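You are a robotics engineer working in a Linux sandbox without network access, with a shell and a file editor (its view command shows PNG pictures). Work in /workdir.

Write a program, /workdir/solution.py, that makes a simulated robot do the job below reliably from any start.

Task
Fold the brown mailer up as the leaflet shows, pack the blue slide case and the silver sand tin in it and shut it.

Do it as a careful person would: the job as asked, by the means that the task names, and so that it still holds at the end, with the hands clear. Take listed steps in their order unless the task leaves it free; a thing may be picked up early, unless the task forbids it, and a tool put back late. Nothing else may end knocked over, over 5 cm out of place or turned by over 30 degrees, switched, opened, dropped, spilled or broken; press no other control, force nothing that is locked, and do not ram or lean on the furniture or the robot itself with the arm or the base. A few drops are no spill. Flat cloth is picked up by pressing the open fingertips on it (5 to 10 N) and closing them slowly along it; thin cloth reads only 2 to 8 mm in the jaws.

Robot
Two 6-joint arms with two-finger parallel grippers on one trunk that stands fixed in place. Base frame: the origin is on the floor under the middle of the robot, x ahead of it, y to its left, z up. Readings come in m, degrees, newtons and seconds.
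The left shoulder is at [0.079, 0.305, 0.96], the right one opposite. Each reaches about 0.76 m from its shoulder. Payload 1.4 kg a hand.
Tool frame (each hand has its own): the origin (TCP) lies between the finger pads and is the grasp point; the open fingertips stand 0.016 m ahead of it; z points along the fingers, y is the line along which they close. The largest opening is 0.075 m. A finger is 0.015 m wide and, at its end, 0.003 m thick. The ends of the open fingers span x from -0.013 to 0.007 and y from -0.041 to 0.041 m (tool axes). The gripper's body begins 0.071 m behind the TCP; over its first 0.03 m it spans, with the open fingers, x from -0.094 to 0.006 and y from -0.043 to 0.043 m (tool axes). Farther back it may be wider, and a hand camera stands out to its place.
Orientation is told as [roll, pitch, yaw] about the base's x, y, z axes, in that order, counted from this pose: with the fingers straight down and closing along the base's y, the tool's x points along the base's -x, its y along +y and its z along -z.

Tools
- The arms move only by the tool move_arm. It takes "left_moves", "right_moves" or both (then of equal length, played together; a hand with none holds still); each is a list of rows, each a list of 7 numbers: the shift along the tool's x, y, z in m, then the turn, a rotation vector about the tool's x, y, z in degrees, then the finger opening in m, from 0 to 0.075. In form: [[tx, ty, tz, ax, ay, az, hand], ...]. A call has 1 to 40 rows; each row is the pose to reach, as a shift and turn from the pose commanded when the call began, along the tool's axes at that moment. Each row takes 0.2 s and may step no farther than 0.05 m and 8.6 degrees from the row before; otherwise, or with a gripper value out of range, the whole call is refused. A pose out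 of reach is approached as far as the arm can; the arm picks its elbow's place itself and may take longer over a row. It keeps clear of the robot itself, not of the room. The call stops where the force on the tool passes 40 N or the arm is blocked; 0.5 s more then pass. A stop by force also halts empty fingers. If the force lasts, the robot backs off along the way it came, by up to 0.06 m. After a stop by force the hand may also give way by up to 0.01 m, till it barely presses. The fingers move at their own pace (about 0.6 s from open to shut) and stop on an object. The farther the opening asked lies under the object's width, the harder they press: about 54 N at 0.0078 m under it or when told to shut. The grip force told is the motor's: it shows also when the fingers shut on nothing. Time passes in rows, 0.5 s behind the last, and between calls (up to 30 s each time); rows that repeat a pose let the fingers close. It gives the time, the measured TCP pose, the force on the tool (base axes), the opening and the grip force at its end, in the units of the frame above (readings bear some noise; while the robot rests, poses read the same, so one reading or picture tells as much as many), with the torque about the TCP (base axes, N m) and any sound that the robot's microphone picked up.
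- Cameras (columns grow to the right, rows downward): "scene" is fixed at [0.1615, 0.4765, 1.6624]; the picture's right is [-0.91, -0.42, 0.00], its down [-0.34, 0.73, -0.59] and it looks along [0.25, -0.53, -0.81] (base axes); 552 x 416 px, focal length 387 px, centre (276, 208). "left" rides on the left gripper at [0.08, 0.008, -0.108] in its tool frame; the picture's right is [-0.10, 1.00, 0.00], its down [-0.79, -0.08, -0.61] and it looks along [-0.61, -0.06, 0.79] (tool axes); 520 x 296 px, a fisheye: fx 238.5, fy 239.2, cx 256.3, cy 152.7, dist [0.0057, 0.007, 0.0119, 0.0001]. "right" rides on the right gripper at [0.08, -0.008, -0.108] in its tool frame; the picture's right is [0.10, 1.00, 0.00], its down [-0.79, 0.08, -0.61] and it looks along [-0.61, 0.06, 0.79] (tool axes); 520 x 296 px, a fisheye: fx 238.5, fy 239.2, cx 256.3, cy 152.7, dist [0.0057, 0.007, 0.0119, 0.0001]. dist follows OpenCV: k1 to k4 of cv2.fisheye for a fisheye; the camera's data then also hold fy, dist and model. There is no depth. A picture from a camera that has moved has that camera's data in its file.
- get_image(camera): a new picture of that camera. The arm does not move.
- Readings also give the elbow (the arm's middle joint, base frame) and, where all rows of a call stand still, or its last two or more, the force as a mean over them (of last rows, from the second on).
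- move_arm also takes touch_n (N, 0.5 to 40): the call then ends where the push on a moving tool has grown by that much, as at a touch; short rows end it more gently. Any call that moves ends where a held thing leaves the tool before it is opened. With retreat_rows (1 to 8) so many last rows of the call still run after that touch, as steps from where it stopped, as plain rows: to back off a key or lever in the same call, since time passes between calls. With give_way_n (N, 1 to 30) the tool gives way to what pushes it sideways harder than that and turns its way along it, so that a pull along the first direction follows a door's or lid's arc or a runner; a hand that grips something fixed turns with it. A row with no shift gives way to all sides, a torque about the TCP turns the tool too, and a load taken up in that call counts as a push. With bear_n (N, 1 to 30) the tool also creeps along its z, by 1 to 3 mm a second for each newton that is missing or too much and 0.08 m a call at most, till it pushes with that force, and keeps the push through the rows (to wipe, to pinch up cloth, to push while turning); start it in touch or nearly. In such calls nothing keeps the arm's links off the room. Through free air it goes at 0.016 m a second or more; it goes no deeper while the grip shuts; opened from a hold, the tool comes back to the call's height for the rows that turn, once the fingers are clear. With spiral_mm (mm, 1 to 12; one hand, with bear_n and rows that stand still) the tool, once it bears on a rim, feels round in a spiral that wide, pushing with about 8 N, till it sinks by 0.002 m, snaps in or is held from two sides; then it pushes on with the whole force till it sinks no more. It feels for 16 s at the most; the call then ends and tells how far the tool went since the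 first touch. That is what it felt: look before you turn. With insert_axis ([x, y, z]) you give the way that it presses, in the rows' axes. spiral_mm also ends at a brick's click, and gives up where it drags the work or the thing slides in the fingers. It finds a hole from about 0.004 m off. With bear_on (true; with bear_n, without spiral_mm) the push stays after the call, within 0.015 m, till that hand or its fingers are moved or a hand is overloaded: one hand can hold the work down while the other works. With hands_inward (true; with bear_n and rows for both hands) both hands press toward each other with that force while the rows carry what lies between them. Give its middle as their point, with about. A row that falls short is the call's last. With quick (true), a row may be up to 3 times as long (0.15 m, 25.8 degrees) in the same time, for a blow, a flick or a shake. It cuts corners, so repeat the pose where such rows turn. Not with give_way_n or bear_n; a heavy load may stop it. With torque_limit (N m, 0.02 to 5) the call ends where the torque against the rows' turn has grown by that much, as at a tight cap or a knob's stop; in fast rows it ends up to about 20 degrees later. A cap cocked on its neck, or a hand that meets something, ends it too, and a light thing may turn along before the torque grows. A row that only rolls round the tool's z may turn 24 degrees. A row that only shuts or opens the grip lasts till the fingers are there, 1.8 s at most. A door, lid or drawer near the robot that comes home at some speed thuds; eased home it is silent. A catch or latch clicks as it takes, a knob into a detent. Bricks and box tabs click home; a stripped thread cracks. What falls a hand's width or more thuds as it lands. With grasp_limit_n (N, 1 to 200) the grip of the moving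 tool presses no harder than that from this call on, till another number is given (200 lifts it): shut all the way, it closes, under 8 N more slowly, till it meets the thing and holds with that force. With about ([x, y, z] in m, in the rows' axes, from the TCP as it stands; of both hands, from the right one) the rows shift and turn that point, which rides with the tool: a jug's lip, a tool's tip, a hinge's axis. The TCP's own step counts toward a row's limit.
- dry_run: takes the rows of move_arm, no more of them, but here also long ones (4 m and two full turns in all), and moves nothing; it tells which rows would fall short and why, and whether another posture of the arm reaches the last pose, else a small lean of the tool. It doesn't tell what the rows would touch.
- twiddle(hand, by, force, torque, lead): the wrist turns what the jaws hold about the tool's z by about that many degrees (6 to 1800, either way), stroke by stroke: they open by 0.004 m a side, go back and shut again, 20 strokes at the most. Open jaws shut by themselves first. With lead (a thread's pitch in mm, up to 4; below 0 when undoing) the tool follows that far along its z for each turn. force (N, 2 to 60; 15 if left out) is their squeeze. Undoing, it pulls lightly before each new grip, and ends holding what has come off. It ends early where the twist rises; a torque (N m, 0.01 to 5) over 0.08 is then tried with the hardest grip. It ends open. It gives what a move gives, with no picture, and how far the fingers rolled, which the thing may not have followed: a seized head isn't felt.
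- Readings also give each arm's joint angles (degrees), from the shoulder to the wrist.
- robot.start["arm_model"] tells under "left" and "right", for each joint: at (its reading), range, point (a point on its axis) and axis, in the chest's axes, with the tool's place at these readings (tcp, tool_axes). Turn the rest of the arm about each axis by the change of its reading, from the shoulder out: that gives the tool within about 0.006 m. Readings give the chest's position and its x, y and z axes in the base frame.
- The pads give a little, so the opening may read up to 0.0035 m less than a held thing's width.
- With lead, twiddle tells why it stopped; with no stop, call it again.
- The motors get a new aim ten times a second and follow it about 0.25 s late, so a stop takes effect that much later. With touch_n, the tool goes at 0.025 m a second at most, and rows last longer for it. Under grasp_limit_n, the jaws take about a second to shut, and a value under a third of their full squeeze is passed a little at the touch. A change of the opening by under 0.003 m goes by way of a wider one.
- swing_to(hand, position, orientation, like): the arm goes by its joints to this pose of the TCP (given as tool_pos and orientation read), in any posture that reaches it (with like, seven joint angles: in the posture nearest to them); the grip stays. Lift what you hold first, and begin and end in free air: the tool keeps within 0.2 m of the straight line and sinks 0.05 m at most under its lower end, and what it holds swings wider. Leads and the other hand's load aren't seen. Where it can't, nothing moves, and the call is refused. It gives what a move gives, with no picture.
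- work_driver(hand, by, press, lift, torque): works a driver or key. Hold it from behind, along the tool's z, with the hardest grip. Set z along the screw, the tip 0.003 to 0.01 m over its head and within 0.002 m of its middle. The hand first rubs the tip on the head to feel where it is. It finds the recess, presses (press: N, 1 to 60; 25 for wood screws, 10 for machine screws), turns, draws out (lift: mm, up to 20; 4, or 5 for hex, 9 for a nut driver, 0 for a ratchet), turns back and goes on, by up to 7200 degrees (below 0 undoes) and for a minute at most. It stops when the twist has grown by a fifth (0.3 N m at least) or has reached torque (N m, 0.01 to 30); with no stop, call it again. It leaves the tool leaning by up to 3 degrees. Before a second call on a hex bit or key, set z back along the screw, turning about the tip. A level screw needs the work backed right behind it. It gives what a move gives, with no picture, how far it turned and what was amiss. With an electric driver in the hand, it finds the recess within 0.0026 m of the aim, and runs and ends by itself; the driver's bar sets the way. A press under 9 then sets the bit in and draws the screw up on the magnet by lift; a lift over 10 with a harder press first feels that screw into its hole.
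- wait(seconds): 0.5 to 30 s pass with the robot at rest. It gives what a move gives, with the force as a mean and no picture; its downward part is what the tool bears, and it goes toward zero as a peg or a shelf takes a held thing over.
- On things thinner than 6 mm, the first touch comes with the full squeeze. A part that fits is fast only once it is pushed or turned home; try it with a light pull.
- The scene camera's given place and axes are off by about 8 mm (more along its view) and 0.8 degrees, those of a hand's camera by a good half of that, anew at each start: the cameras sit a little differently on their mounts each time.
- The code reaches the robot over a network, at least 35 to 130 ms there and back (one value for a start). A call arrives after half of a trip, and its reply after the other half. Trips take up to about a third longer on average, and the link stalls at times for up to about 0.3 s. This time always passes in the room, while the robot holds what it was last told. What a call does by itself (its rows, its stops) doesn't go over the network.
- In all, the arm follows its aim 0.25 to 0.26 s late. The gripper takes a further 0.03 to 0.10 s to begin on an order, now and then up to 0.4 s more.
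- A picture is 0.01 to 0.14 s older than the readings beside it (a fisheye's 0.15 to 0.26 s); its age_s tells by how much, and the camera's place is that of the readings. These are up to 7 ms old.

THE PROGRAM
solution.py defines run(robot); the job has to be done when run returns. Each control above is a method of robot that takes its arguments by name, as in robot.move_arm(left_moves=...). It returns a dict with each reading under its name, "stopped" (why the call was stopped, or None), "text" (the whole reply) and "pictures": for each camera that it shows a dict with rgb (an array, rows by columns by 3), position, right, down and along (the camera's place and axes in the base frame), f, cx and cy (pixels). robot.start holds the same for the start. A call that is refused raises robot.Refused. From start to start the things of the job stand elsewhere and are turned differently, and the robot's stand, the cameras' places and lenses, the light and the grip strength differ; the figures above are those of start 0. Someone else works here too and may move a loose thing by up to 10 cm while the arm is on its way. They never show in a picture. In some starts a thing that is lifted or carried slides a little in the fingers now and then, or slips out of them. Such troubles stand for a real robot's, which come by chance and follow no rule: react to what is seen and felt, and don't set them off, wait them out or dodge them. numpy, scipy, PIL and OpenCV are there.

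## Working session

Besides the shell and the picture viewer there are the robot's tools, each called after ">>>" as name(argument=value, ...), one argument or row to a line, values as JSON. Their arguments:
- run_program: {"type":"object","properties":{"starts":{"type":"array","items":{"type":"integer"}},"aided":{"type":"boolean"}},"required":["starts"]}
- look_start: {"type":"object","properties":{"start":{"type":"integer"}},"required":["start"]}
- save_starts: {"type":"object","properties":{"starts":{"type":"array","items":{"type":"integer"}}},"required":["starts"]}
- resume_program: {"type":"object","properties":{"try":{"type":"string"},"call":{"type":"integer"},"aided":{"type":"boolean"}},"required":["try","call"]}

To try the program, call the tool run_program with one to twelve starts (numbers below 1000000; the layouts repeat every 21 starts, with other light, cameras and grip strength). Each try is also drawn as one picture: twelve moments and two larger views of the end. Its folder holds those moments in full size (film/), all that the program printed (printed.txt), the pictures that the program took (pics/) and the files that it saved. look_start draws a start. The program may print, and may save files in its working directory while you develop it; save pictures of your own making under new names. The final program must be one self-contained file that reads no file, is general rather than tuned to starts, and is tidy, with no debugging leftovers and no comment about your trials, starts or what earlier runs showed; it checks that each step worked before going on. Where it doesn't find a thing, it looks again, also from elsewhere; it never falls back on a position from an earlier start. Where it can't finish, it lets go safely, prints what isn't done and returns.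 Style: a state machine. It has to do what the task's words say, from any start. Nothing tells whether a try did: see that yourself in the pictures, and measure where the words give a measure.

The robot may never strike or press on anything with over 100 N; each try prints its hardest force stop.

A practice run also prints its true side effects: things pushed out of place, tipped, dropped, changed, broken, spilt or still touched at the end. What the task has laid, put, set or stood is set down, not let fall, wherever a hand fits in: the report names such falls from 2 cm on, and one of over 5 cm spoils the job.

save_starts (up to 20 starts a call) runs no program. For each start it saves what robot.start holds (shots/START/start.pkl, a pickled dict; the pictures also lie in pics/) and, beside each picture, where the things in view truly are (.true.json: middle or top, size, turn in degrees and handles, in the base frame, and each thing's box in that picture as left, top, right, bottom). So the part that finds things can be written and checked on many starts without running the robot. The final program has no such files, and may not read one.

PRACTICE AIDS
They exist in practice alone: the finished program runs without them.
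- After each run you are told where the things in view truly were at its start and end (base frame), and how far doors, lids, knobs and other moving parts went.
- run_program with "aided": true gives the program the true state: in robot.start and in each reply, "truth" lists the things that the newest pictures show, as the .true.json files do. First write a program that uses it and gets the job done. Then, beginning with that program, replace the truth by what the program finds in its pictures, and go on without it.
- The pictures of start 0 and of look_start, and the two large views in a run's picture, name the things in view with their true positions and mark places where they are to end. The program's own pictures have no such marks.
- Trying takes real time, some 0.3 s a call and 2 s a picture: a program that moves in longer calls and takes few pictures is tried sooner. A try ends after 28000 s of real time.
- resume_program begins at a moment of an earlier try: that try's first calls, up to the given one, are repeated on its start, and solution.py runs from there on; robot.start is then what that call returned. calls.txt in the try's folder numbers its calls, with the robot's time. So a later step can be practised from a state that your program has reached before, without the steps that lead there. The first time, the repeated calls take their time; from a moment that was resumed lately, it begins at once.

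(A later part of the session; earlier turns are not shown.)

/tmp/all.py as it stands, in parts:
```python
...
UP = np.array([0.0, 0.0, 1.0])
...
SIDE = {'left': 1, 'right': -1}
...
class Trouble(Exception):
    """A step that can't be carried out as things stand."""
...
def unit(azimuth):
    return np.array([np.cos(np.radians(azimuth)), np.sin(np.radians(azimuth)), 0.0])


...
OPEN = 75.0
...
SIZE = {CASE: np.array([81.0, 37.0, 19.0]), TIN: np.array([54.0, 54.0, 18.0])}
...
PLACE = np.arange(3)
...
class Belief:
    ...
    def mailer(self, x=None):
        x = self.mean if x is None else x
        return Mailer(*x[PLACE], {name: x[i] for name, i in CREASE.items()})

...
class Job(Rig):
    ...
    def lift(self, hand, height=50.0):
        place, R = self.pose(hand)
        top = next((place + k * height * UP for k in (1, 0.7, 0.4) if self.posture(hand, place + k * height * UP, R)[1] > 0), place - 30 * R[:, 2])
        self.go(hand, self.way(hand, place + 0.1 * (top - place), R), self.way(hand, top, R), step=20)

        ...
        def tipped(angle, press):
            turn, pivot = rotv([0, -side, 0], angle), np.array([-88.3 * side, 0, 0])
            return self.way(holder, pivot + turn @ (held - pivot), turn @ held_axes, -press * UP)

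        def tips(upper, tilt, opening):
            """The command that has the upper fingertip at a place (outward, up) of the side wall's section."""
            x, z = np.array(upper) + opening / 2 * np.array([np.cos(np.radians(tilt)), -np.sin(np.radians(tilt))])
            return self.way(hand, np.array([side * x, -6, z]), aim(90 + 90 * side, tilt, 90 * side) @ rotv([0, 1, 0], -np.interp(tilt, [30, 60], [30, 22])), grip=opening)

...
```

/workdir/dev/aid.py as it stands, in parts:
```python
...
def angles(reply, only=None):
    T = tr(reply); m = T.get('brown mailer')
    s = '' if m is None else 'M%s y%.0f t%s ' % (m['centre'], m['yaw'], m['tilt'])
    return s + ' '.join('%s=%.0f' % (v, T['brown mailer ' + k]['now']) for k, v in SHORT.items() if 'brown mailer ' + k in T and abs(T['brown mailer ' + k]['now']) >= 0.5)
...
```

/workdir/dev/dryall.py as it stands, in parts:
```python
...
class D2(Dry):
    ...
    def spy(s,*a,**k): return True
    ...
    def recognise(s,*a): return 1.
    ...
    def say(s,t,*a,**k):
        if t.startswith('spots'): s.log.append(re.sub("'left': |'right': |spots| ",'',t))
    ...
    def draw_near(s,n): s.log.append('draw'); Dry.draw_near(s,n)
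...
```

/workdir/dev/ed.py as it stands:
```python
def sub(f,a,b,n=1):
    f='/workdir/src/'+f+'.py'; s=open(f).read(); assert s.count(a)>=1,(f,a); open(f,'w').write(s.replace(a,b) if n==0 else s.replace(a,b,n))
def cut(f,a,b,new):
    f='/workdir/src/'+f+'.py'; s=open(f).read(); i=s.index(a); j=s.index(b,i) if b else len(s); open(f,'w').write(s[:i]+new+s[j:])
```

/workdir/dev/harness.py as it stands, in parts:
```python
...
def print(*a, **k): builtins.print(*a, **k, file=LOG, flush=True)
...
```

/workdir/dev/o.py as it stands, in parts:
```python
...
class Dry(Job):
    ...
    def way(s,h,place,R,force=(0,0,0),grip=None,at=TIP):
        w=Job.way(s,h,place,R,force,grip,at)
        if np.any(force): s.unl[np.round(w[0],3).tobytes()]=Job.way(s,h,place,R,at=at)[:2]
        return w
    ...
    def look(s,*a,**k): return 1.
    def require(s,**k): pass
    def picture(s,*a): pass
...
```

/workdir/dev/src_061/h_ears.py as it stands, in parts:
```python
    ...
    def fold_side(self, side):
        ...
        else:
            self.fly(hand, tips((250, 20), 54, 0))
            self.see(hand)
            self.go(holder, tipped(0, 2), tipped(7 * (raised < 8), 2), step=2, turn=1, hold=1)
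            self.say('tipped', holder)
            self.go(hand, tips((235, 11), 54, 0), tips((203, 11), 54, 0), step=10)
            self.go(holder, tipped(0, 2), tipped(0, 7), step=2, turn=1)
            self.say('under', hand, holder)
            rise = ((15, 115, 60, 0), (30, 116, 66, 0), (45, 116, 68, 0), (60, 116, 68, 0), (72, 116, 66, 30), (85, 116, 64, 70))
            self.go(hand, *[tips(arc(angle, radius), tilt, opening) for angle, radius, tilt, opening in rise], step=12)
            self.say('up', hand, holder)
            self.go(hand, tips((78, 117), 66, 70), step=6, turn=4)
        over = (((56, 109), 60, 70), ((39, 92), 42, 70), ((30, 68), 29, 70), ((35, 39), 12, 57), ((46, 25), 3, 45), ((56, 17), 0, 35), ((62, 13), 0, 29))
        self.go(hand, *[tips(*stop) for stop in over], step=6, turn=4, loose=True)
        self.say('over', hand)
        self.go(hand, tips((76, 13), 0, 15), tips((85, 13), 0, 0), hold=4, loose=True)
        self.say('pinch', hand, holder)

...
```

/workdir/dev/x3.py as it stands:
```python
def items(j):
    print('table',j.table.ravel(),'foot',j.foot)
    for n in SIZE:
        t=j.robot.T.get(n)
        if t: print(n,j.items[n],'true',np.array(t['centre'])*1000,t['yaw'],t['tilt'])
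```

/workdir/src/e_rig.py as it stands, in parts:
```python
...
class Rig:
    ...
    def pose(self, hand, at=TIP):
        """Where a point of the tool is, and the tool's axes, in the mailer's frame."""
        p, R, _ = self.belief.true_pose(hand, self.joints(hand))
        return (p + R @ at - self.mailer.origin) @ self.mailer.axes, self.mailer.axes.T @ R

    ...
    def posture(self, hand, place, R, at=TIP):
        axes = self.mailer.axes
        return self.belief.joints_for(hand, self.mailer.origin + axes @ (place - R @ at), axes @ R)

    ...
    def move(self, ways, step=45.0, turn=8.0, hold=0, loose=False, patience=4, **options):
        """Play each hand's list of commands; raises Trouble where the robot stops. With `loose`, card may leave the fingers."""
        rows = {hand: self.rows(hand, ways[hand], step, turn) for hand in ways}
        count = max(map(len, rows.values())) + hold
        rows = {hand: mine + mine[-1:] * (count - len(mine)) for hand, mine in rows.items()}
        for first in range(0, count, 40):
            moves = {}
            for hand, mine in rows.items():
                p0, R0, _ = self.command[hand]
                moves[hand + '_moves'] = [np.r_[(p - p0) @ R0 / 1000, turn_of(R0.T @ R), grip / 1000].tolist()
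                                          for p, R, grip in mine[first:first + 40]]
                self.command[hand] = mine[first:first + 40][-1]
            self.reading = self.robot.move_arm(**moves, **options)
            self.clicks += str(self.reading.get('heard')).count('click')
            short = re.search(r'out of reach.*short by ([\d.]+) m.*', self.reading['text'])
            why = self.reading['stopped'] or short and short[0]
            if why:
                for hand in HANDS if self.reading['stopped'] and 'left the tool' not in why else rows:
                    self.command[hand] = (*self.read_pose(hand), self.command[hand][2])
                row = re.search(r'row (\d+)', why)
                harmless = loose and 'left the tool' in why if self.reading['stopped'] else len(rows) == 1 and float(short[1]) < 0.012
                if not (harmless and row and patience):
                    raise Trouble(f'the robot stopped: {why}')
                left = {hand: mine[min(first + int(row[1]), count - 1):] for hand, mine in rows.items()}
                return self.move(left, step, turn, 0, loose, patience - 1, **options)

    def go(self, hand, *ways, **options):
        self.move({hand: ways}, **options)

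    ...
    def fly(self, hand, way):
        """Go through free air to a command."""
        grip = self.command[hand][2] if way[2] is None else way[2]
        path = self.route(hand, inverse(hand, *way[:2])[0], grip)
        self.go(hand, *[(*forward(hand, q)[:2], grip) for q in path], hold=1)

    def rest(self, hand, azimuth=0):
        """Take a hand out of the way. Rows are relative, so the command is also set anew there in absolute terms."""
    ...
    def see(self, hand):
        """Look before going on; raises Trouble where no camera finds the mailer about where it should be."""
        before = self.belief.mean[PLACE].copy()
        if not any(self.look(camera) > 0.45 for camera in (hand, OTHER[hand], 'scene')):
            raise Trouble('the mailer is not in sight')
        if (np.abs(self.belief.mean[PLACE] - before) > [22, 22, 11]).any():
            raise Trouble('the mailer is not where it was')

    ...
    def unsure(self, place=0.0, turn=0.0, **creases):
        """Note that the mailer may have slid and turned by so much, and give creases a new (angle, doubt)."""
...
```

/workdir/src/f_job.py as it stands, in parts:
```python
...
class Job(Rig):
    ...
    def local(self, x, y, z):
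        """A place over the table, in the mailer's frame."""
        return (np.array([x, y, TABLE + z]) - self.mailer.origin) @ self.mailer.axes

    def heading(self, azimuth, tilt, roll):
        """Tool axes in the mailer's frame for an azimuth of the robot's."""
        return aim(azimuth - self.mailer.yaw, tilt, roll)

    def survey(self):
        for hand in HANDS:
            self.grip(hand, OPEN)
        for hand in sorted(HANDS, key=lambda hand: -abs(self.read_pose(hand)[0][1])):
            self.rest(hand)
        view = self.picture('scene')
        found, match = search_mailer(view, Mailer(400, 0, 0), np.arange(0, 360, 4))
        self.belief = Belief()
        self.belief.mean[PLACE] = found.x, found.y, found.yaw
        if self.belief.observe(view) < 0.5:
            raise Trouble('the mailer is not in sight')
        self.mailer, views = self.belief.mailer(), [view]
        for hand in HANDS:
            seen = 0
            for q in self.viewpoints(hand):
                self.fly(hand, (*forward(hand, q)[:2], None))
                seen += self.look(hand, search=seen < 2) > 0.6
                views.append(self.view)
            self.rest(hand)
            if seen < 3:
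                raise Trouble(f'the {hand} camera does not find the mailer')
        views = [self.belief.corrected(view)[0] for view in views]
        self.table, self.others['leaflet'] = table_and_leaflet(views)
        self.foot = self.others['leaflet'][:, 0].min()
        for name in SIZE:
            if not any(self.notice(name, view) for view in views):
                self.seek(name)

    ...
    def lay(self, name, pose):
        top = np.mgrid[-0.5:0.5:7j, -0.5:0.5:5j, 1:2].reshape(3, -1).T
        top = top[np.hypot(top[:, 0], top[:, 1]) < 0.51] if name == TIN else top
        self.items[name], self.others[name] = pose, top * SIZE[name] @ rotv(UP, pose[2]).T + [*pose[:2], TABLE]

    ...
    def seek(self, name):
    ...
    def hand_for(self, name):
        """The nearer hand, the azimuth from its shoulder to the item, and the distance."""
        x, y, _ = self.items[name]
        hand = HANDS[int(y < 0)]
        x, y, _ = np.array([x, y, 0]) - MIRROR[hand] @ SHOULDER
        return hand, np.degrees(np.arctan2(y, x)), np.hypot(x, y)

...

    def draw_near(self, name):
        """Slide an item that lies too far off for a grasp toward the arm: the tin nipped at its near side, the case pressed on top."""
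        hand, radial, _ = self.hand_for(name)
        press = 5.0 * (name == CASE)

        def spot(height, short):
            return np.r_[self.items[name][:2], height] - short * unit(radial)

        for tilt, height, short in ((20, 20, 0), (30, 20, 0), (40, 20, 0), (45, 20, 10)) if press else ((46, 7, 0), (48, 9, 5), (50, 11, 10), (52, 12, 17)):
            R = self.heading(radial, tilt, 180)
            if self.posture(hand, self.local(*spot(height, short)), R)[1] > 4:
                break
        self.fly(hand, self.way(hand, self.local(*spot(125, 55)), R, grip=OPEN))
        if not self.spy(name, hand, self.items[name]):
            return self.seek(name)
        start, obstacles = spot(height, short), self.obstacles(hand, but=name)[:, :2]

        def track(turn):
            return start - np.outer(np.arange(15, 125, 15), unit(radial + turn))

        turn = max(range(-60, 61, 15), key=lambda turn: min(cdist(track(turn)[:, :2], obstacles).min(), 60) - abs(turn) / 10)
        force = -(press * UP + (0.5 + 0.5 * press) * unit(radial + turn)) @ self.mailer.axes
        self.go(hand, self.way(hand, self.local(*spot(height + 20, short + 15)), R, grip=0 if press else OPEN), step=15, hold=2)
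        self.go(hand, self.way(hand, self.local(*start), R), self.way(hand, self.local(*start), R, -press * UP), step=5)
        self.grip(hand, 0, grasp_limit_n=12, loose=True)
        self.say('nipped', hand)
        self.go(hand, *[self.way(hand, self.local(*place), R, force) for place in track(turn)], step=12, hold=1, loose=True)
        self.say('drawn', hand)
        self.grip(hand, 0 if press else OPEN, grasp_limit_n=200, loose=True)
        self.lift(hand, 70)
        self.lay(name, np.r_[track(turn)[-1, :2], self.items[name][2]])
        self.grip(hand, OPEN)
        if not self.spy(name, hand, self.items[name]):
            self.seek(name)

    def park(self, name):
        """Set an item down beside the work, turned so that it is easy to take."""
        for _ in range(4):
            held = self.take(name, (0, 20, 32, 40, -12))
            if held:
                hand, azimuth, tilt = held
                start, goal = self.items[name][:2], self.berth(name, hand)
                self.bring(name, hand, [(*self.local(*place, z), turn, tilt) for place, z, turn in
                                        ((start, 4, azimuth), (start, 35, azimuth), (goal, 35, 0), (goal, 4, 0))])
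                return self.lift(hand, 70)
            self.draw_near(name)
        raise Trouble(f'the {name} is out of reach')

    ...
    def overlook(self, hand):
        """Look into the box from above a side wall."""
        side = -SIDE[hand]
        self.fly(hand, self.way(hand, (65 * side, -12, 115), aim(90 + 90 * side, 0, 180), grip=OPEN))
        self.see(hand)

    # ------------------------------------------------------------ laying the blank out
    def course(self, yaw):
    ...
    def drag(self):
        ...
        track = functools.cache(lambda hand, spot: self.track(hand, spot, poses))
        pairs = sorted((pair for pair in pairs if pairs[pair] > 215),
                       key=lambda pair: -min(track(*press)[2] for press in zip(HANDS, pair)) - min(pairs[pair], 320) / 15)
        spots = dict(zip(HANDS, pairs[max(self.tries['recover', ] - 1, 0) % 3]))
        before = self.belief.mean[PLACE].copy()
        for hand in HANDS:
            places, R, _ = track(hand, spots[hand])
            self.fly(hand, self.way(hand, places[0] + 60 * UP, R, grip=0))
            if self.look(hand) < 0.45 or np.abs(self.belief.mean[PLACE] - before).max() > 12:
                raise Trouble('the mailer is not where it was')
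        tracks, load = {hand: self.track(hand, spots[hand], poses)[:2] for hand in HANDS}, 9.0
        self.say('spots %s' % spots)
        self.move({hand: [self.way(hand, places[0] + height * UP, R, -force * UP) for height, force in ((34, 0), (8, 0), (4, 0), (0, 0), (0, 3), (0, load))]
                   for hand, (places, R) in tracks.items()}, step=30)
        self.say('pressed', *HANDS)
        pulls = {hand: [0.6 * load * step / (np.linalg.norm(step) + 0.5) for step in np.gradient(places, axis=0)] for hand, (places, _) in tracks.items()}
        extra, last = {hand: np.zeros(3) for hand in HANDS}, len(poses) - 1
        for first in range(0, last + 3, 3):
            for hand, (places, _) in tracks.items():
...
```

```bash
cd /workdir; sed -n 1,200p dev/o.py | head -80; cat src/d_belief.py
```

```text
import glob, json, pickle, time, os, sys
open('/tmp/all.py','w').write(''.join(open(_f).read() for _f in sorted(glob.glob('/workdir/src/[a-y]_*.py')))); exec(compile(open('/tmp/all.py').read(),'/tmp/all.py','exec'))
from PIL import Image
np.set_printoptions(precision=1,suppress=True,linewidth=170)
def loadpic(f):
    f=f.replace('.png',''); c=json.load(open(f+'.json')); c['rgb']=np.array(Image.open(f+'.png').convert('RGB')); return c
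def draw(view,mailer,sc=1.3):
    im=cv2.resize(view.rgb,None,fx=sc,fy=sc,interpolation=cv2.INTER_CUBIC)
    idx,P,uv,n,o=visible_edges(view,mailer)
    if len(idx):
        off,pl,hid=find_edges(view,uv,n,o,3)
        for p,oo,f,l,h in zip(uv,o,off,pl,hid):
            col=(120,120,255) if h else ((0,255,0) if oo else (0,255,255)) if (l>0.3 and abs(f)<1.5) else (255,0,0)
            cv2.circle(im,tuple(np.round((p+0.5)*sc-0.5).astype(int)),1,col,-1)
    return im
def sheet(ims,cols,out='/workdir/pics/a.png'):
    h=max(i.shape[0] for i in ims); w=max(i.shape[1] for i in ims); rows=(len(ims)+cols-1)//cols
    W=np.zeros((rows*h,cols*w,3),np.uint8)
    for k,i in enumerate(ims): W[k//cols*h:k//cols*h+i.shape[0],k%cols*w:k%cols*w+i.shape[1]]=i
    Image.fromarray(W).save(out)
def things(k,cam='scene'):
    return {t['name']:t for t in json.load(open(f'/workdir/shots/{k}/pics/000_{cam}.true.json'))['things']}
class FakeRobot:
    """plays moves perfectly; no pictures"""
    def __init__(s,k=6): s.start=pickle.load(open(f'/workdir/shots/{k}/start.pkl','rb'))
def offline(x,y,yaw,**ang):
    j=Job(FakeRobot()); j.belief.mean[PLACE]=x,y,yaw
    for k,v in ang.items(): j.belief.mean[CREASE[k]]=v
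    j.mailer=j.belief.mailer(); return j
def sketch(j,qs,views=((90,0),(0,0),(0,89.9)),sc=0.9,size=(500,380),c=(0,0,110)):
    """qs: list of (hand,q,opening); box frame"""
    m=j.mailer; loc=lambda P:(P-m.origin)@m.axes; polys=[]; ims=[]
    for n,(Rn,t) in fold(m.angles).items(): polys.append((np.c_[PANELS[n][3],np.full(len(PANELS[n][3]),1.5)]@Rn.T+t,(200,160,100),0))
    for hand,q,g in qs:
        col=(90,90,220) if hand=='left' else (90,200,90); p,R,_=j.belief.true_pose(hand,q)
        for b in hull_points(g).reshape(-1,8,3): polys.append((loc(b@R.T+p),col,1))
        for b in j.limbs(hand,q): polys.append((loc(b[None]),col,2))
    for az,el in views:
        a,e=np.radians([az,el]); d=np.array([np.sin(a)*np.cos(e),-np.cos(a)*np.cos(e),np.sin(e)]); r=np.array([np.cos(a),np.sin(a),0]); u=np.cross(d,r)
        im=np.full((size[1],size[0],3),255,np.uint8)
        for P,col,kind in sorted(polys,key=lambda t:(t[0]@d).mean()):
            Q=P-c; uv=np.c_[size[0]/2+sc*Q@r,size[1]/2-sc*Q@u].astype(np.int32)
            if kind==2: uv=cv2.ellipse2Poly(tuple(map(int,uv[0])),(int(LIMB*sc),)*2,0,0,360,20)
            if kind: uv=cv2.convexHull(uv)
            ov=im.copy(); cv2.fillPoly(ov,[uv],col); im=cv2.addWeighted(im,0.5,ov,0.5,0); cv2.polylines(im,[uv],True,(0,0,0),1)
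        ims.append(im)
    return np.hstack(ims)
def gaps(j,hand,q,g,skip=2,panels=NAMES):
    """nearest (mm, part, panel), leaving out the fingertips"""
    p,R,_=j.belief.true_pose(hand,q); B=hull(g); out=[]; balls=j.limbs(hand,q)
    nm=['body','motor','cam']+['fin%d'%(i//2) for i in range(10)]
    for n,pts,Rn,t in zip(NAMES,PANEL_POINTS,*j.mailer.panels()):
        if n not in panels: continue
        P=pts@Rn.T+t; near=((P-p)@R)[:,None]
        d=np.linalg.norm(np.maximum(np.maximum(B[:,0]-near,near-B[:,1]),0),axis=2).min(0)
        out+=[(round(v),a,n) for i,(v,a) in enumerate(zip(d,nm)) if not 3<=i<3+2*skip]+[(round(cdist(balls,P).min()-LIMB),'arm',n)]
    out.append((round(min((hull_points(g)[:24]@R.T+p)[:,2].min(),balls[:,2].min()-LIMB)-TABLE),'any','table'))
    return sorted(set(out))[:3]
class Dry(Job):
    """plays steps offline; records reach margins"""
    def __init__(s,x,y,yaw,seed=0,**ang):
        Job.__init__(s,FakeRobot()); s.belief.mean[PLACE]=x,y,yaw; s.worst=(99,); s.low=(99,)
        if seed:
            r=np.random.default_rng(seed)
            for h in HANDS: s.belief.mean[ARM[h]]=r.normal(size=len(ARM_SD))*ARM_SD
        for k,v in ang.items(): s.belief.mean[CREASE[k]]=v
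        s.mailer=s.belief.mailer()
        for h in HANDS: s.command[h]=(np.array([300.,420*SIDE[h],930]),aim(0,0,180),OPEN)
    unl={}
    def way(s,h,place,R,force=(0,0,0),grip=None,at=TIP):
        w=Job.way(s,h,place,R,force,grip,at)
        if np.any(force): s.unl[np.round(w[0],3).tobytes()]=Job.way(s,h,place,R,at=at)[:2]
        return w
    def read_pose(s,h): return s.unl.get(np.round(s.command[h][0],3).tobytes(),s.command[h][:2]) if hasattr(s,'command') else Job.read_pose(s,h)
    def opening(s,h): return max(s.command[h][2],2.) if hasattr(s,'command') else OPEN
    def move(s,ways,step=45.,turn=8.,**k):
        for h in ways:
            for row in s.rows(h,ways[h],step,turn):
                q,m=inverse(h,*row[:2]); s.command[h]=row
                if m<s.worst[0]: s.worst=(round(m),h,np.round(q),np.round(s.pose(h)[0]))
# ---------------------------------------------------------------- what is known
PLACE = np.arange(3)
CREASE = {name: 3 + i for i, name in enumerate(CREASES)}
# An arm's error: joint offsets, shift and turn of its base, of its tool, and a rest that holds near one posture only.
ARM_SD = np.array([2.0] * 6 + [12.0] * 3 + [0.7] * 3 + [1.5] * 3 + [0.5] * 3 + [1.0] * 3 + [0.25] * 3)
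ARM = {hand: 3 + len(CREASES) + len(ARM_SD) * i + np.arange(len(ARM_SD)) for i, hand in enumerate(HANDS)}
SCENE = ARM['right'][-1] + 1 + np.arange(6)
REACHES = (20, 14, 10, 7, 5, 4, 3, 3)


def cross_matrix(v):
    return np.cross(np.eye(3), v)


class Belief:
    """A Kalman filter over the mailer's place and creases and the errors of both arms and of the scene camera."""

    def __init__(self):
        sd = np.r_[[100.0, 100.0, 60.0], [0.3] * len(CREASES), ARM_SD, ARM_SD, [8.0] * 3, [0.8] * 3]
        self.mean, self.cov = np.zeros(len(sd)), np.diag(sd ** 2)
        self.posture, self.score = {hand: np.zeros(6) for hand in HANDS}, 0.0

    def mailer(self, x=None):
        x = self.mean if x is None else x
        return Mailer(*x[PLACE], {name: x[i] for name, i in CREASE.items()})

    def assume(self, index, value, sd):
        self.mean[index] = value
        self.cov[index, :] = self.cov[:, index] = 0
        self.cov[index, index] = np.square(sd)

    def loosen(self, index, sd):
        self.cov[index, index] += np.square(sd)

    def nearness(self, hand, q):
        return np.exp(-0.5 * np.sum(((q - self.posture[hand]) / 45) ** 2))

    def true_pose(self, hand, q, x=None):
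        """Where the TCP truly is at these joint readings, and how that changes with the arm's errors."""
        e = (self.mean if x is None else x)[ARM[hand]]
        near, shoulder = self.nearness(hand, q), MIRROR[hand] @ SHOULDER
        p, R, J = forward(hand, q + e[:6])
        one, nil = np.eye(3), np.zeros((3, 3))
        change = np.block([[np.radians(J[:3]), one, np.radians(cross_matrix(shoulder - p)), R, nil, near * one, nil],
                           [J[3:], nil, one, nil, R, nil, near * one]])
        p, R = shoulder + turn_by(e[9:12]) @ (p - shoulder) + e[6:9], turn_by(e[9:12]) @ R
        return p + R @ e[12:15] + near * e[18:21], turn_by(near * e[21:24]) @ R @ turn_by(e[15:18]), change

    def joints_for(self, hand, p, R):
        """The joint readings at which the TCP truly has this pose, and their margin."""
        offsets = self.mean[ARM[hand]][:6]
        goal_p, goal_R = p, R
        for _ in range(3):
            q, margin = inverse(hand, goal_p, goal_R)
            q = q - offsets
            got_p, got_R, _ = self.true_pose(hand, q)
            goal_p, goal_R = goal_p + p - got_p, R @ got_R.T @ goal_R
        return q, min(margin + 3, (q - RANGES[:, 0]).min(), (RANGES[:, 1] - q).min(), q[2] - ELBOW_KINK - 8)

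    def corrected(self, view, x=None):
        """The view with its camera where it truly is, the errors that this depends on, and how."""
        x = self.mean if x is None else x
        if view.hand is None:
            return view.moved(x[SCENE]), SCENE, np.eye(6)
        read_p, read_R, _ = forward(view.hand, view.joints)
        p, R, change = self.true_pose(view.hand, view.joints, x)
        return view.moved(np.r_[p - read_p, turn_of(R @ read_R.T)]), ARM[view.hand], change

    def arrive(self, view):
        """Let the posture-bound part of an arm's error fade as far as the arm has moved since its last picture."""
        if view.hand is not None:
            near, local = self.nearness(view.hand, view.joints), ARM[view.hand][18:]
            self.mean[local] *= near
            self.cov[local, :] *= near
            self.cov[:, local] *= near
            self.loosen(local, ARM_SD[18:] * np.sqrt(1.1 - near ** 2))
            self.posture[view.hand] = view.joints

    def slopes(self, view, x, P, panel, normal):
        """How far the pictures of points on panels move along the given normals for each unit of the state."""
        view, errors, change = self.corrected(view, x)
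        mailer, uv = self.mailer(x), view.project(P)
        Rs, ts = mailer.panels()
        pull = np.stack([((view.project(P + 0.1 * e) - uv) * normal).sum(1) * 10 for e in np.eye(3)], 1)
        J = np.zeros((len(P), len(x)))
        J[:, PLACE] = np.c_[pull[:, :2], np.radians(np.cross(P - mailer.origin, pull)[:, 2])]
        for carried, (name, i) in zip(CARRIES, CREASE.items()):
            (_, at, out, _), n = PANELS[name], NAMES.index(name)
            J[:, i] = np.radians(np.cross(P - (Rs[n] @ at + ts[n]), pull) @ (Rs[n] @ np.cross(out, UP))) * carried[panel]
        J[:, errors] = -np.c_[pull, np.radians(np.cross(P - view.pivot, pull))] @ change
        return J

    def fit(self, view, x, reaches=REACHES):
        """From state x on, fit the mailer's edges to the picture: (score, share of the edges found, state, information)."""
        prior = np.linalg.inv(self.cov)
        for reach in reaches:
            seen = self.corrected(view, x)[0]
            index, P, uv, normal, outline = visible_edges(seen, self.mailer(x))
            if len(index) < 8:
                return -np.inf, 0.0, x, prior
            offset, plain, hidden = find_edges(seen, uv, normal, outline, reach)
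            J = self.slopes(view, x, P, EDGE_PANEL[index], normal)
            worth = np.where(outline, 1.0, 0.1 if reach > 10 else 0.4)
            move = np.zeros(len(x))
            for spread in np.geomspace(reach, max(1.0, reach / 5), 5):
                w = plain * worth / (1 + ((offset - J @ move) / spread) ** 2) ** 2 / (4 * spread ** 2)
                information = (J.T * w) @ J + prior
                move = np.linalg.solve(information, J.T @ (w * offset) - prior @ (x - self.mean))
            x = x + move
        found, expected = (plain * worth * (np.abs(offset - J @ move) < 1.5)).sum(), (worth * ~hidden).sum()
        surprise = (x - self.mean) @ prior @ (x - self.mean)
        return found - 0.4 * (expected - found) - 0.5 * surprise, found / max(expected, 20), x, information

    def drawn_to(self, view, mailer):
        """The likeliest state in which the view shows the mailer at the given place."""
        corners = np.array(flip([(80, 50), (80, -50)]) + flip([(80, 50), (80, -50)], -1)) @ np.eye(2, 3)
        x, prior = self.mean.copy(), np.linalg.inv(self.cov)
        wanted = self.corrected(view)[0].project(corners @ mailer.axes.T + mailer.origin)
        normals = np.tile(np.eye(2), (4, 1))
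        for _ in range(4):
            P = corners @ self.mailer(x).axes.T + self.mailer(x).origin
            miss = (wanted - self.corrected(view, x)[0].project(P)).ravel()
            J = self.slopes(view, x, np.repeat(P, 2, 0), np.zeros(8, int), normals)
            x += np.linalg.solve(J.T @ J / 4 + prior, J.T @ miss / 4 - prior @ (x - self.mean))
        return x

    def observe(self, view, start=None):
        """Learn from a picture, trying other angles for the creases that are little known. Returns the share of edges found."""
        self.arrive(view)
        best = self.fit(view, self.mean if start is None else start)
        for i in CREASE.values():
            sd = np.sqrt(self.cov[i, i])
            if sd > 4:
                for step in (-2, -1, 1, 2):
                    x = best[2].copy()
                    x[i] = self.mean[i] + step * sd
                    best = max(best, self.fit(view, x, REACHES[2:]), key=lambda fit: fit[0])
        score, share, x, information = best
        self.score += max(score, 0)
        if share > 0.45:
            self.mean, self.cov = x, np.linalg.inv(information)
        return share
```

```bash
cd /workdir; grep -h "left the tool" -B3 -A4 runs/06[01]*/log.txt runs/05[5-9]*/log.txt | cut -c1-220 | head -70
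```

```text
259 pinched R[ 25.8 -45.2  48.8] F[ 0.3  0.2 -4.9] w2.5 | box err 0 -13 -0.1 TILT 1 z1 o-=47
261 hold R[ 33.6 -50.9  52. ] F[ 0.3  0.1 -7.2] w2.5 | box err -9 -7 1.0 TILT 2 z4 
263 look left 0.73 box err -2 -4 0.4 TILT 2 z4 top-=20(+20~4) i-=30(-19~4)
   SOUND 265 ['stopped in row 18 (left hand): the held thing left the tool; the commanded pose is now the measured one']
266 over L[-58.6   3.7  31. ] F[ -0.2   7.4 -19.7] w55.7 | box err -9 -12 1.4 TILT 1 z2 back=91 fe-=89 be-=127 o-=87 top-=-10 i-=124
267 pinch L[-60.4   5.4  30.9] F[ -1.4   6.2 -17. ] w55.3 R[ 32.1 -46.9  50.6] F[-1.  -1.1 -7.5] w2.5 | box err -9 -13 1.4 TILT 1 z2 be-=121 i-=126
267 TROUBLE a side wall is not between the fingers | box err -9 -13 1.4 TILT 1 z2 
build_side: a side wall is not between the fingers
--
   SOUND 184 ['heard: click, click']
184 rocked R[84.8 -1.5 20.8] F[ 0.7  0.7 -1.4] w13.2 | box err 3 0 -0.1 top+=81
185 slid R[85.4 -2.8 14.7] F[ 0.1 -0.5 -2.6] w13.1 | box err 3 0 -0.1 
   SOUND 186 ['stopped in row 1 (right hand): the held thing left the tool; the commanded pose is now the measured one']
187 slid R[85.7 -5.  10.3] F[-0.1  0.4 -1.3] w12.9 | box err 3 0 -0.1 
188 slid R[84.7 -3.   7.3] F[-0.1  0.3  0.3] w12.5 | box err 3 0 -0.1 i+=98
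190 free R[ 84.  -28.4  74. ] F[ 0.4 -1.9  5.5] w33.6 | box err 3 0 -0.1 
192 press R[81.6 -2.9 66.5] F[ 0.2  0.5 -7.5] w0.0 | box err 3 0 -0.1 top+=88 i+=93
--
29 look left 0.94 box err -3 6 -0.2 
31 look left 0.65 box err -3 6 -0.2 
34 took L[-315.1 -156.4    2.7] F[-0.1 -0.1 -0.2] w36.4 | box err -3 6 -0.2 
   SOUND 35 ['stopped in row 11 (left hand): the held thing left the tool; the commanded pose is now the measured one']
35 TROUBLE the robot stopped: stopped in row 11 (left hand): the held thing left the tool; the commanded pose is now the measured one | box err -3 6 -0.2 
lay_out: the robot stopped: stopped in row 11 (left hand): the held thing left the tool; the commanded pose is now the measured one
CHECKPOINT 47lay_out call 47 t=110 cpu=8 wall=158
49 look left 0.94 box err -2 5 -0.2 
51 look left 0.93 box err -2 5 -0.2 
53 look left 0.97 box err -2 5 -0.2 
```

```bash
cd /workdir; grep "nipped" -A3 runs/0*/log.txt | cut -c1-200 | head -60; python3 - <<'EOF'
import pickle, numpy as np
L=pickle.load(open('/workdir/dev/layouts.pkl','rb'))
for k,l in (L.items() if hasattr(L,'items') else enumerate(L)):
    o=[]
    for n in ('blue slide case','silver sand tin'):
        x,y,yaw=l[n]; o.append('%4d %5d %4d r=%d'%(x,y,yaw,np.hypot(x-60,abs(y)-300)))
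    print(k,np.round(l['brown mailer']),'|',' | '.join(o), l['table'][0,0])
EOF
```

```text
runs/059_start8/log.txt:32 nipped L[-201.8  255.1   21.6] F[ 0.   0.2 -5.7] w0.0 | box err -2 3 -0.1 
runs/059_start8/log.txt-33 drawn L[-219.1  138.6   19.5] F[-0.7 -6.5 -0.5] w0.0 | box err -2 3 -0.1 
runs/059_start8/log.txt-37 look left 0.95 box err -2 3 -0.1 
runs/059_start8/log.txt-39 look left 0.86 box err -2 3 -0.1 
--
runs/059_start8/log.txt:55 nipped R[171.3 247.3  10.3] F[ 0.  -0.1 -0.2] w51.7 | box err -2 3 -0.1 
runs/059_start8/log.txt-56 drawn R[224.7 139.    9.1] F[ 0.3 -1.5  1.2] w51.6 | box err -2 3 -0.1 
runs/059_start8/log.txt-60 look right 0.93 box err -2 3 -0.1 
runs/059_start8/log.txt-62 look right 0.97 box err -2 3 -0.1 
--
runs/061_start8/log.txt:34 nipped L[-200.1  254.    21.5] F[ 0.   0.2 -5.7] w0.1 | box err -2 4 -0.2 
runs/061_start8/log.txt-35 drawn L[-217.7  137.3   20.1] F[-0.7 -5.7 -2. ] w0.1 | box err -2 4 -0.2 
runs/061_start8/log.txt-39 look left 0.94 box err -1 4 -0.2 
runs/061_start8/log.txt-41 look left 0.85 box err -1 3 -0.1 
--
runs/061_start8/log.txt:57 nipped R[171.7 249.2  11.2] F[-0.1  0.5 -0.7] w0.0 | box err -2 3 -0.1 
runs/061_start8/log.txt-58 drawn R[225.2 139.2   6.9] F[ 0.5 -2.2  2.4] w0.0 | box err -2 3 -0.1 
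runs/061_start8/log.txt-62 look right 0.93 box err -2 3 -0.1 
runs/061_start8/log.txt-64 look right 0.83 box err -2 4 -0.1 
0 [ 432. -198. -131.] |  522   141   14 r=488 |  467  -516  -34 r=460 236.0
1 [365.  31. 136.] |  492   424   76 r=449 |  287  -224  -34 r=239 196.0
2 [ 392.  -35. -120.] |  324   267   93 r=266 |  563  -414  -33 r=515 188.0
3 [ 310. -110. -145.] |  287   149   76 r=272 |  270  -341  -35 r=213 132.0
4 [443. -36. -56.] |  455   247  -36 r=398 |  408  -438  136 r=374 288.0
5 [ 413. -179.  -22.] |  596   204  -36 r=544 |  311  -363 -120 r=258 256.0
6 [461.  53. 172.] |  496   336   46 r=437 |  424  -367  -23 r=370 240.0
7 [545.  44. 104.] |  374   221 -115 r=323 |  523  -263   55 r=464 280.0
8 [459.  57. -83.] |  689   284  109 r=629 |  735   -81  153 r=709 340.0
9 [444. -44.  66.] |  322   365  -61 r=269 |  454  -308 -150 r=394 188.0
10 [ 354. -154.  -75.] |  545   114 -104 r=519 |  569  -321 -105 r=509 232.0
11 [429. -20.  38.] |  523   198   64 r=474 |  467  -368  -49 r=412 288.0
12 [379.  81. 147.] |  349   341 -100 r=291 |  364  -244  -71 r=309 208.0
13 [ 376. -113.  -78.] |  445   155 -163 r=411 |  474  -366   21 r=419 248.0
14 [417.  -4. -84.] |  497   274  174 r=437 |  624  -222  -44 r=569 300.0
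15 [ 476.  -42. -110.] |  642   194  -19 r=591 |  537  -364 -145 r=481 340.0
16 [475.  58.  19.] |  450   419 -145 r=407 |  429  -179  -52 r=388 292.0
17 [ 326. -114.  -89.] |  473    83  -24 r=466 |  276  -430  175 r=252 188.0
18 [ 365. -127. -127.] |  459   169 -173 r=419 |  380  -357  -48 r=325 220.0
19 [312.  47. -58.] |  512   353  113 r=455 |  430  -261   84 r=372 196.0
```

```bash
cd /workdir; cat > /tmp/e2.py <<'EOF'
exec(open('/workdir/dev/ed.py').read())
sub('e_rig', "HANDS if self.reading['stopped'] and 'left the tool' not in why else rows", "HANDS if self.reading['stopped'] else rows")
# --- 4 fold_side
sub('h_ears', """            self.see(hand)
            self.go(holder, tipped(0, 2), tipped(7""", """            self.see(hand)
            held = self.pose(holder)[0]
            self.go(holder, tipped(0, 2), tipped(7""")
sub('h_ears', "rise = ((15, 115, 60, 0), (30, 116, 66, 0), (45, 116, 68, 0), (60, 116, 68, 0), (72, 116, 66, 30), (85, 116, 64, 70))",
   "rise = ((15, 111, 60, 0), (30, 109, 66, 0), (45, 109, 68, 0), (60, 110, 68, 0), (72, 112, 66, 30), (85, 113, 64, 70))")
sub('h_ears', """            self.go(hand, tips((78, 117), 66, 70), step=6, turn=4)
""", """            self.unsure(1.5, 1, **{'outer' + k: (82, 4), 'top' + k: (6, 3), 'inner' + k: (5, 3)})
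            self.recognise([self.picture(hand)], [{'outer' + k: angle} for angle in (0, 45, 82)])
            self.say('flap %.0f' % self.mailer.angles['outer' + k])
            self.require(**{'outer' + k: 65})
            self.go(hand, tips((78, 115), 66, 70), step=6, turn=4)
""")
# --- 5 drag
sub('f_job', """            if self.look(hand) < 0.45 or np.abs(self.belief.mean[PLACE] - before).max() > 12:
                raise Trouble('the mailer is not where it was')
""", """            self.see(hand)
        poses = poses + np.outer(np.linspace(1, 0, len(poses)), self.belief.mean[PLACE] - before)
""")
# --- 6 draw_near
cut('f_job', "    def draw_near(self, name):", "    def park(self", '''    def draw_near(self, name):
        """Slide an item that lies too far off for a grasp toward the arm, with the shut fingertips pressed on its top."""
        (hand, radial, _), height, press = self.hand_for(name), SIZE[name][2] + 1, 6.0

        def spot(above, short):
            return np.r_[self.items[name][:2], height + above] - short * unit(radial)

        for tilt, roll, short in ((20, 180, 0), (30, 180, 0), (40, 180, 0), (45, 180, 8), (50, 90, 8), (56, 90, 10), (62, 90, 12)):
            R = self.heading(radial, tilt, -SIDE[hand] * roll)
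            if self.posture(hand, self.local(*spot(0, short)), R)[1] > 4:
                break
        self.fly(hand, self.way(hand, self.local(*spot(105, 80)), self.heading(radial, min(tilt, 45), 180), grip=OPEN))
        if not self.spy(name, hand, self.items[name]):
            return self.seek(name)
        start, obstacles = spot(0, short), self.obstacles(hand, but=name)[:, :2]

        def track(turn):
            return start - np.outer(np.arange(15, 125, 15), unit(radial + turn))

        turn = max(range(-60, 61, 15), key=lambda turn: min(cdist(track(turn)[:, :2], obstacles).min(), 60) - abs(turn) / 10)
        force = -press * (UP + 0.6 * unit(radial + turn)) @ self.mailer.axes
        self.fly(hand, self.way(hand, self.local(*spot(35, short + 20)), R, grip=0))
        self.go(hand, *[self.way(hand, self.local(*spot(above, short)), R, -load * UP) for above, load in ((12, 0), (0, 0), (0, press))], step=6, hold=1)
        self.say('nipped', hand)
        self.go(hand, *[self.way(hand, self.local(*place), R, force) for place in track(turn)], step=12, hold=1)
        self.say('drawn', hand)
        self.lift(hand, 70)
        self.lay(name, np.r_[track(turn)[-1, :2], self.items[name][2]])
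        self.fly(hand, self.way(hand, self.local(*spot(105, 60)), self.heading(radial, 30, 180), grip=OPEN))
        if not self.spy(name, hand, self.items[name]):
            self.seek(name)

''')
# --- 7 survey
sub('f_job', """            self.rest(hand)
            if seen < 3:
""", """            self.rest(hand)
            views.append(self.picture(hand))
            if seen < 3:
""")
EOF
python3 /tmp/e2.py; sed -n 80,120p dev/o.py; sed -i 's/^    adrift=property.*$//' dev/dryall.py; grep -n "MAP" src/c_vis.py | head
```

```text
                if m<s.worst[0]: s.worst=(round(m),h,np.round(q),np.round(s.pose(h)[0]))
        s.clicks+=2
    def look(s,*a,**k): return 1.
    def require(s,**k): pass
    def picture(s,*a): pass
    def say(s,*a,**k): pass
    def save(s,*a): pass
    def wait(s,*a): pass
    def touch_table(s,*a): return 0.
def dry(steps,places,ang={},seeds=(0,1,2,3)):
    for P in places:
        for seed in seeds:
            j=Dry(*P,seed,**ang); out=[]
            for st in steps.split():
                f,*a=st.split(':'); j.worst=(99,)
                try: getattr(j,f)(*map(eval,a)); out.append('%s %s'%(st,j.worst[0] if j.worst[0]>6 else j.worst))
                except Trouble as e: out.append('%s FAIL %s'%(st,e)); break
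            print(P,seed,*out,sep=' | ')
TRAY=dict(front=88,back=84,tuck=16,**{n+k:90 for n in ('outer','top','inner','front_ear','back_ear') for k in '+-'})
def shots(run):
    """[(shot, View, Belief after)] of a run"""
    d=sorted(glob.glob('/workdir/runs/%s*'%run),key=len)[0]; out=[]; files=sorted(glob.glob(d+'/pics/*.png'))
    S=pickle.load(open(d+'/shots.pkl','rb')); files=files[len(files)-len(S):]
    for s,f in zip(S,files):
        assert s['cam'] in f,(s['cam'],f)
        v=View(loadpic(f),s['view']['tone']); v.__dict__.update(s['view']); b=Belief(); b.__dict__.update(s.get('post',s['prior'])); out.append((s,v,b))
    return out
254:MAP_STEP = 4.0
255:MAP = np.mgrid[-200:1000:MAP_STEP, -800:800:MAP_STEP, TABLE:TABLE + 1].transpose(1, 2, 3, 0)[:, :, 0]
260:    uv = view.project(MAP)
261:    seen = view.sample(1.0 - view.dark, uv) * ((MAP - view.p) @ view.R[:, 2] > 50)
271:            cv2.fillPoly(shape, [np.round(shadow[:, 1::-1] / MAP_STEP + half).astype(np.int32)], 1)
276:            best = (float(scores[i, j]), Mailer(*MAP[i, j, :2], trial.yaw, mailer.angles))
```

```bash
cd /workdir; python3 - <<'EOF'
s=open('dev/o.py').read()
s=s.replace("""/start.pkl','rb'))
def offline""","""/start.pkl','rb'))
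    class Refused(Exception): pass
    def swing_to(s,**k): raise s.Refused()
def offline""")
open('dev/o.py','w').write(s)
EOF
(python3 dev/dryall.py 'range(0,20,2)' '[1]' > /tmp/d0.txt 2>&1 &  python3 dev/dryall.py 'range(1,20,2)' '[1]' > /tmp/d1.txt 2>&1; wait); cut -c1-420 /tmp/d0.txt /tmp/d1.txt
```

```text
0 100 [ 440.   50. -180.] b(l,14,20) {(-112,-82),(35,250)} s(r,-27,32) b(l,0,32) | build_side:-1 arms 41
2 102 [ 404.   50. -180.] b(l,-87,0) {(-112,-82),(106,174)} {(-35,-88),(35,250)} s(r,-12,32) b(l,0,32) | build_side:-1 arms 41
4 104 [440. -50.   0.] b(l,-36,0) {(-106,174),(112,-82)} {(-35,250),(35,-88)} s(r,-21,32) b(l,0,32) | build_side:-1 arms 42
6 106 [440.  50. 180.] {(112,-82),(-35,250)} s(r,-10,32) b(l,46,32) | build_side:-1 arms 40
8 108 [440. -50.   0.] b- draw b(l,-70,20) s- draw s(r,14,32) {(-112,82),(112,-82)} {(-35,250),(112,-82)} s(r,-14,32) b(l,0,32) |
10 110 [432. -50.   0.] b(l,76,0) {(-106,174),(190,0)} {(-35,250),(112,-82)} s(r,-2,32) b(l,0,32) | build_side:-1 arms 42
12 112 [404.  50. 180.] s(r,10,0) {(112,-82),(-35,250)} s(r,-16,32) b(l,80,32) | build_side:-1 arms 43
14 114 [440. -50.  -0.] b(l,-6,0) s(r,7,20) {(-106,174),(190,0)} {(-35,250),(112,-82)} s(r,-16,32) b(l,0,32) | build_side:-1 arms 40
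16 116 [440. -50.   0.] s(r,18,0) {(-35,250),(-112,-82)} s(r,-16,32) b(l,34,32) | build_side:-1 arms 44
18 118 [ 424.   50. -180.] b(l,7,0) s(r,-10,0) {(-112,-82),(106,174)} {(-35,-88),(35,250)} s(r,-16,32) b(l,0,32) | build_side:-1 arms 43
1 101 [368.  50. 180.] s(r,78,20) {(35,-88),(-106,174)} s(r,-16,32) b(l,76,32) | build_side:-1 arms 41
3 103 [ 384.   50. -180.] b(l,-104,0) s(r,48,-12) {(-112,-82),(35,250)} s(r,-22,32) b(l,0,32) | build_side:-1 arms 41
5 105 [440. -50.   0.] b(l,-35,20) {(-35,250),(35,-88)} s(r,-14,32) b(l,0,32) |
7 107 [432.  50. 180.] b(l,64,0) s(r,4,0) {(122,0),(-106,174)} {(112,-82),(-35,250)} s(r,-16,32) b(l,0,32) | build_side:-1 arms 40
9 109 [344. -50.   0.] {(106,174),(-112,-82)} {(35,250),(-112,-82)} s(r,-1,32) b(l,-61,32) |
11 111 [440. -50.   0.] b(l,63,0) {(106,174),(-35,-88)} s(r,-9,32) b(l,0,32) |
13 113 [420. -50.   0.] b(l,17,0) s(r,-9,0) {(-106,174),(190,0)} {(-35,250),(112,-82)} s(r,-19,32) b(l,0,32) | build_side:-1 arms 41 reopen (0, 'right', array([ 76., -21., 175., -45., 114., -74.]), array([  72., -132.,  140.]))
15 115 [ 440.   50. -180.] b(l,-19,32) {(-112,-82),(112,82)} {(-112,-82),(35,250)} s(r,-7,32) b(l,0,32) | build_side:-1 arms 44
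17 117 [312. -50.   0.] b(l,-23,20) {(-106,174),(190,0)} {(-35,250),(112,-82)} s(r,-76,32) b(l,0,32) | build_side:-1 arms 41
19 119 [352. -50.   0.] s(r,6,0) {(-106,174),(112,-82)} {(-35,250),(112,-82)} s(r,-16,32) b(l,-66,32) | build_side:-1 arms 40
```

```bash
cd /workdir; cp -r src dev/src_062; ./mk work
```

```text
(no output)
```

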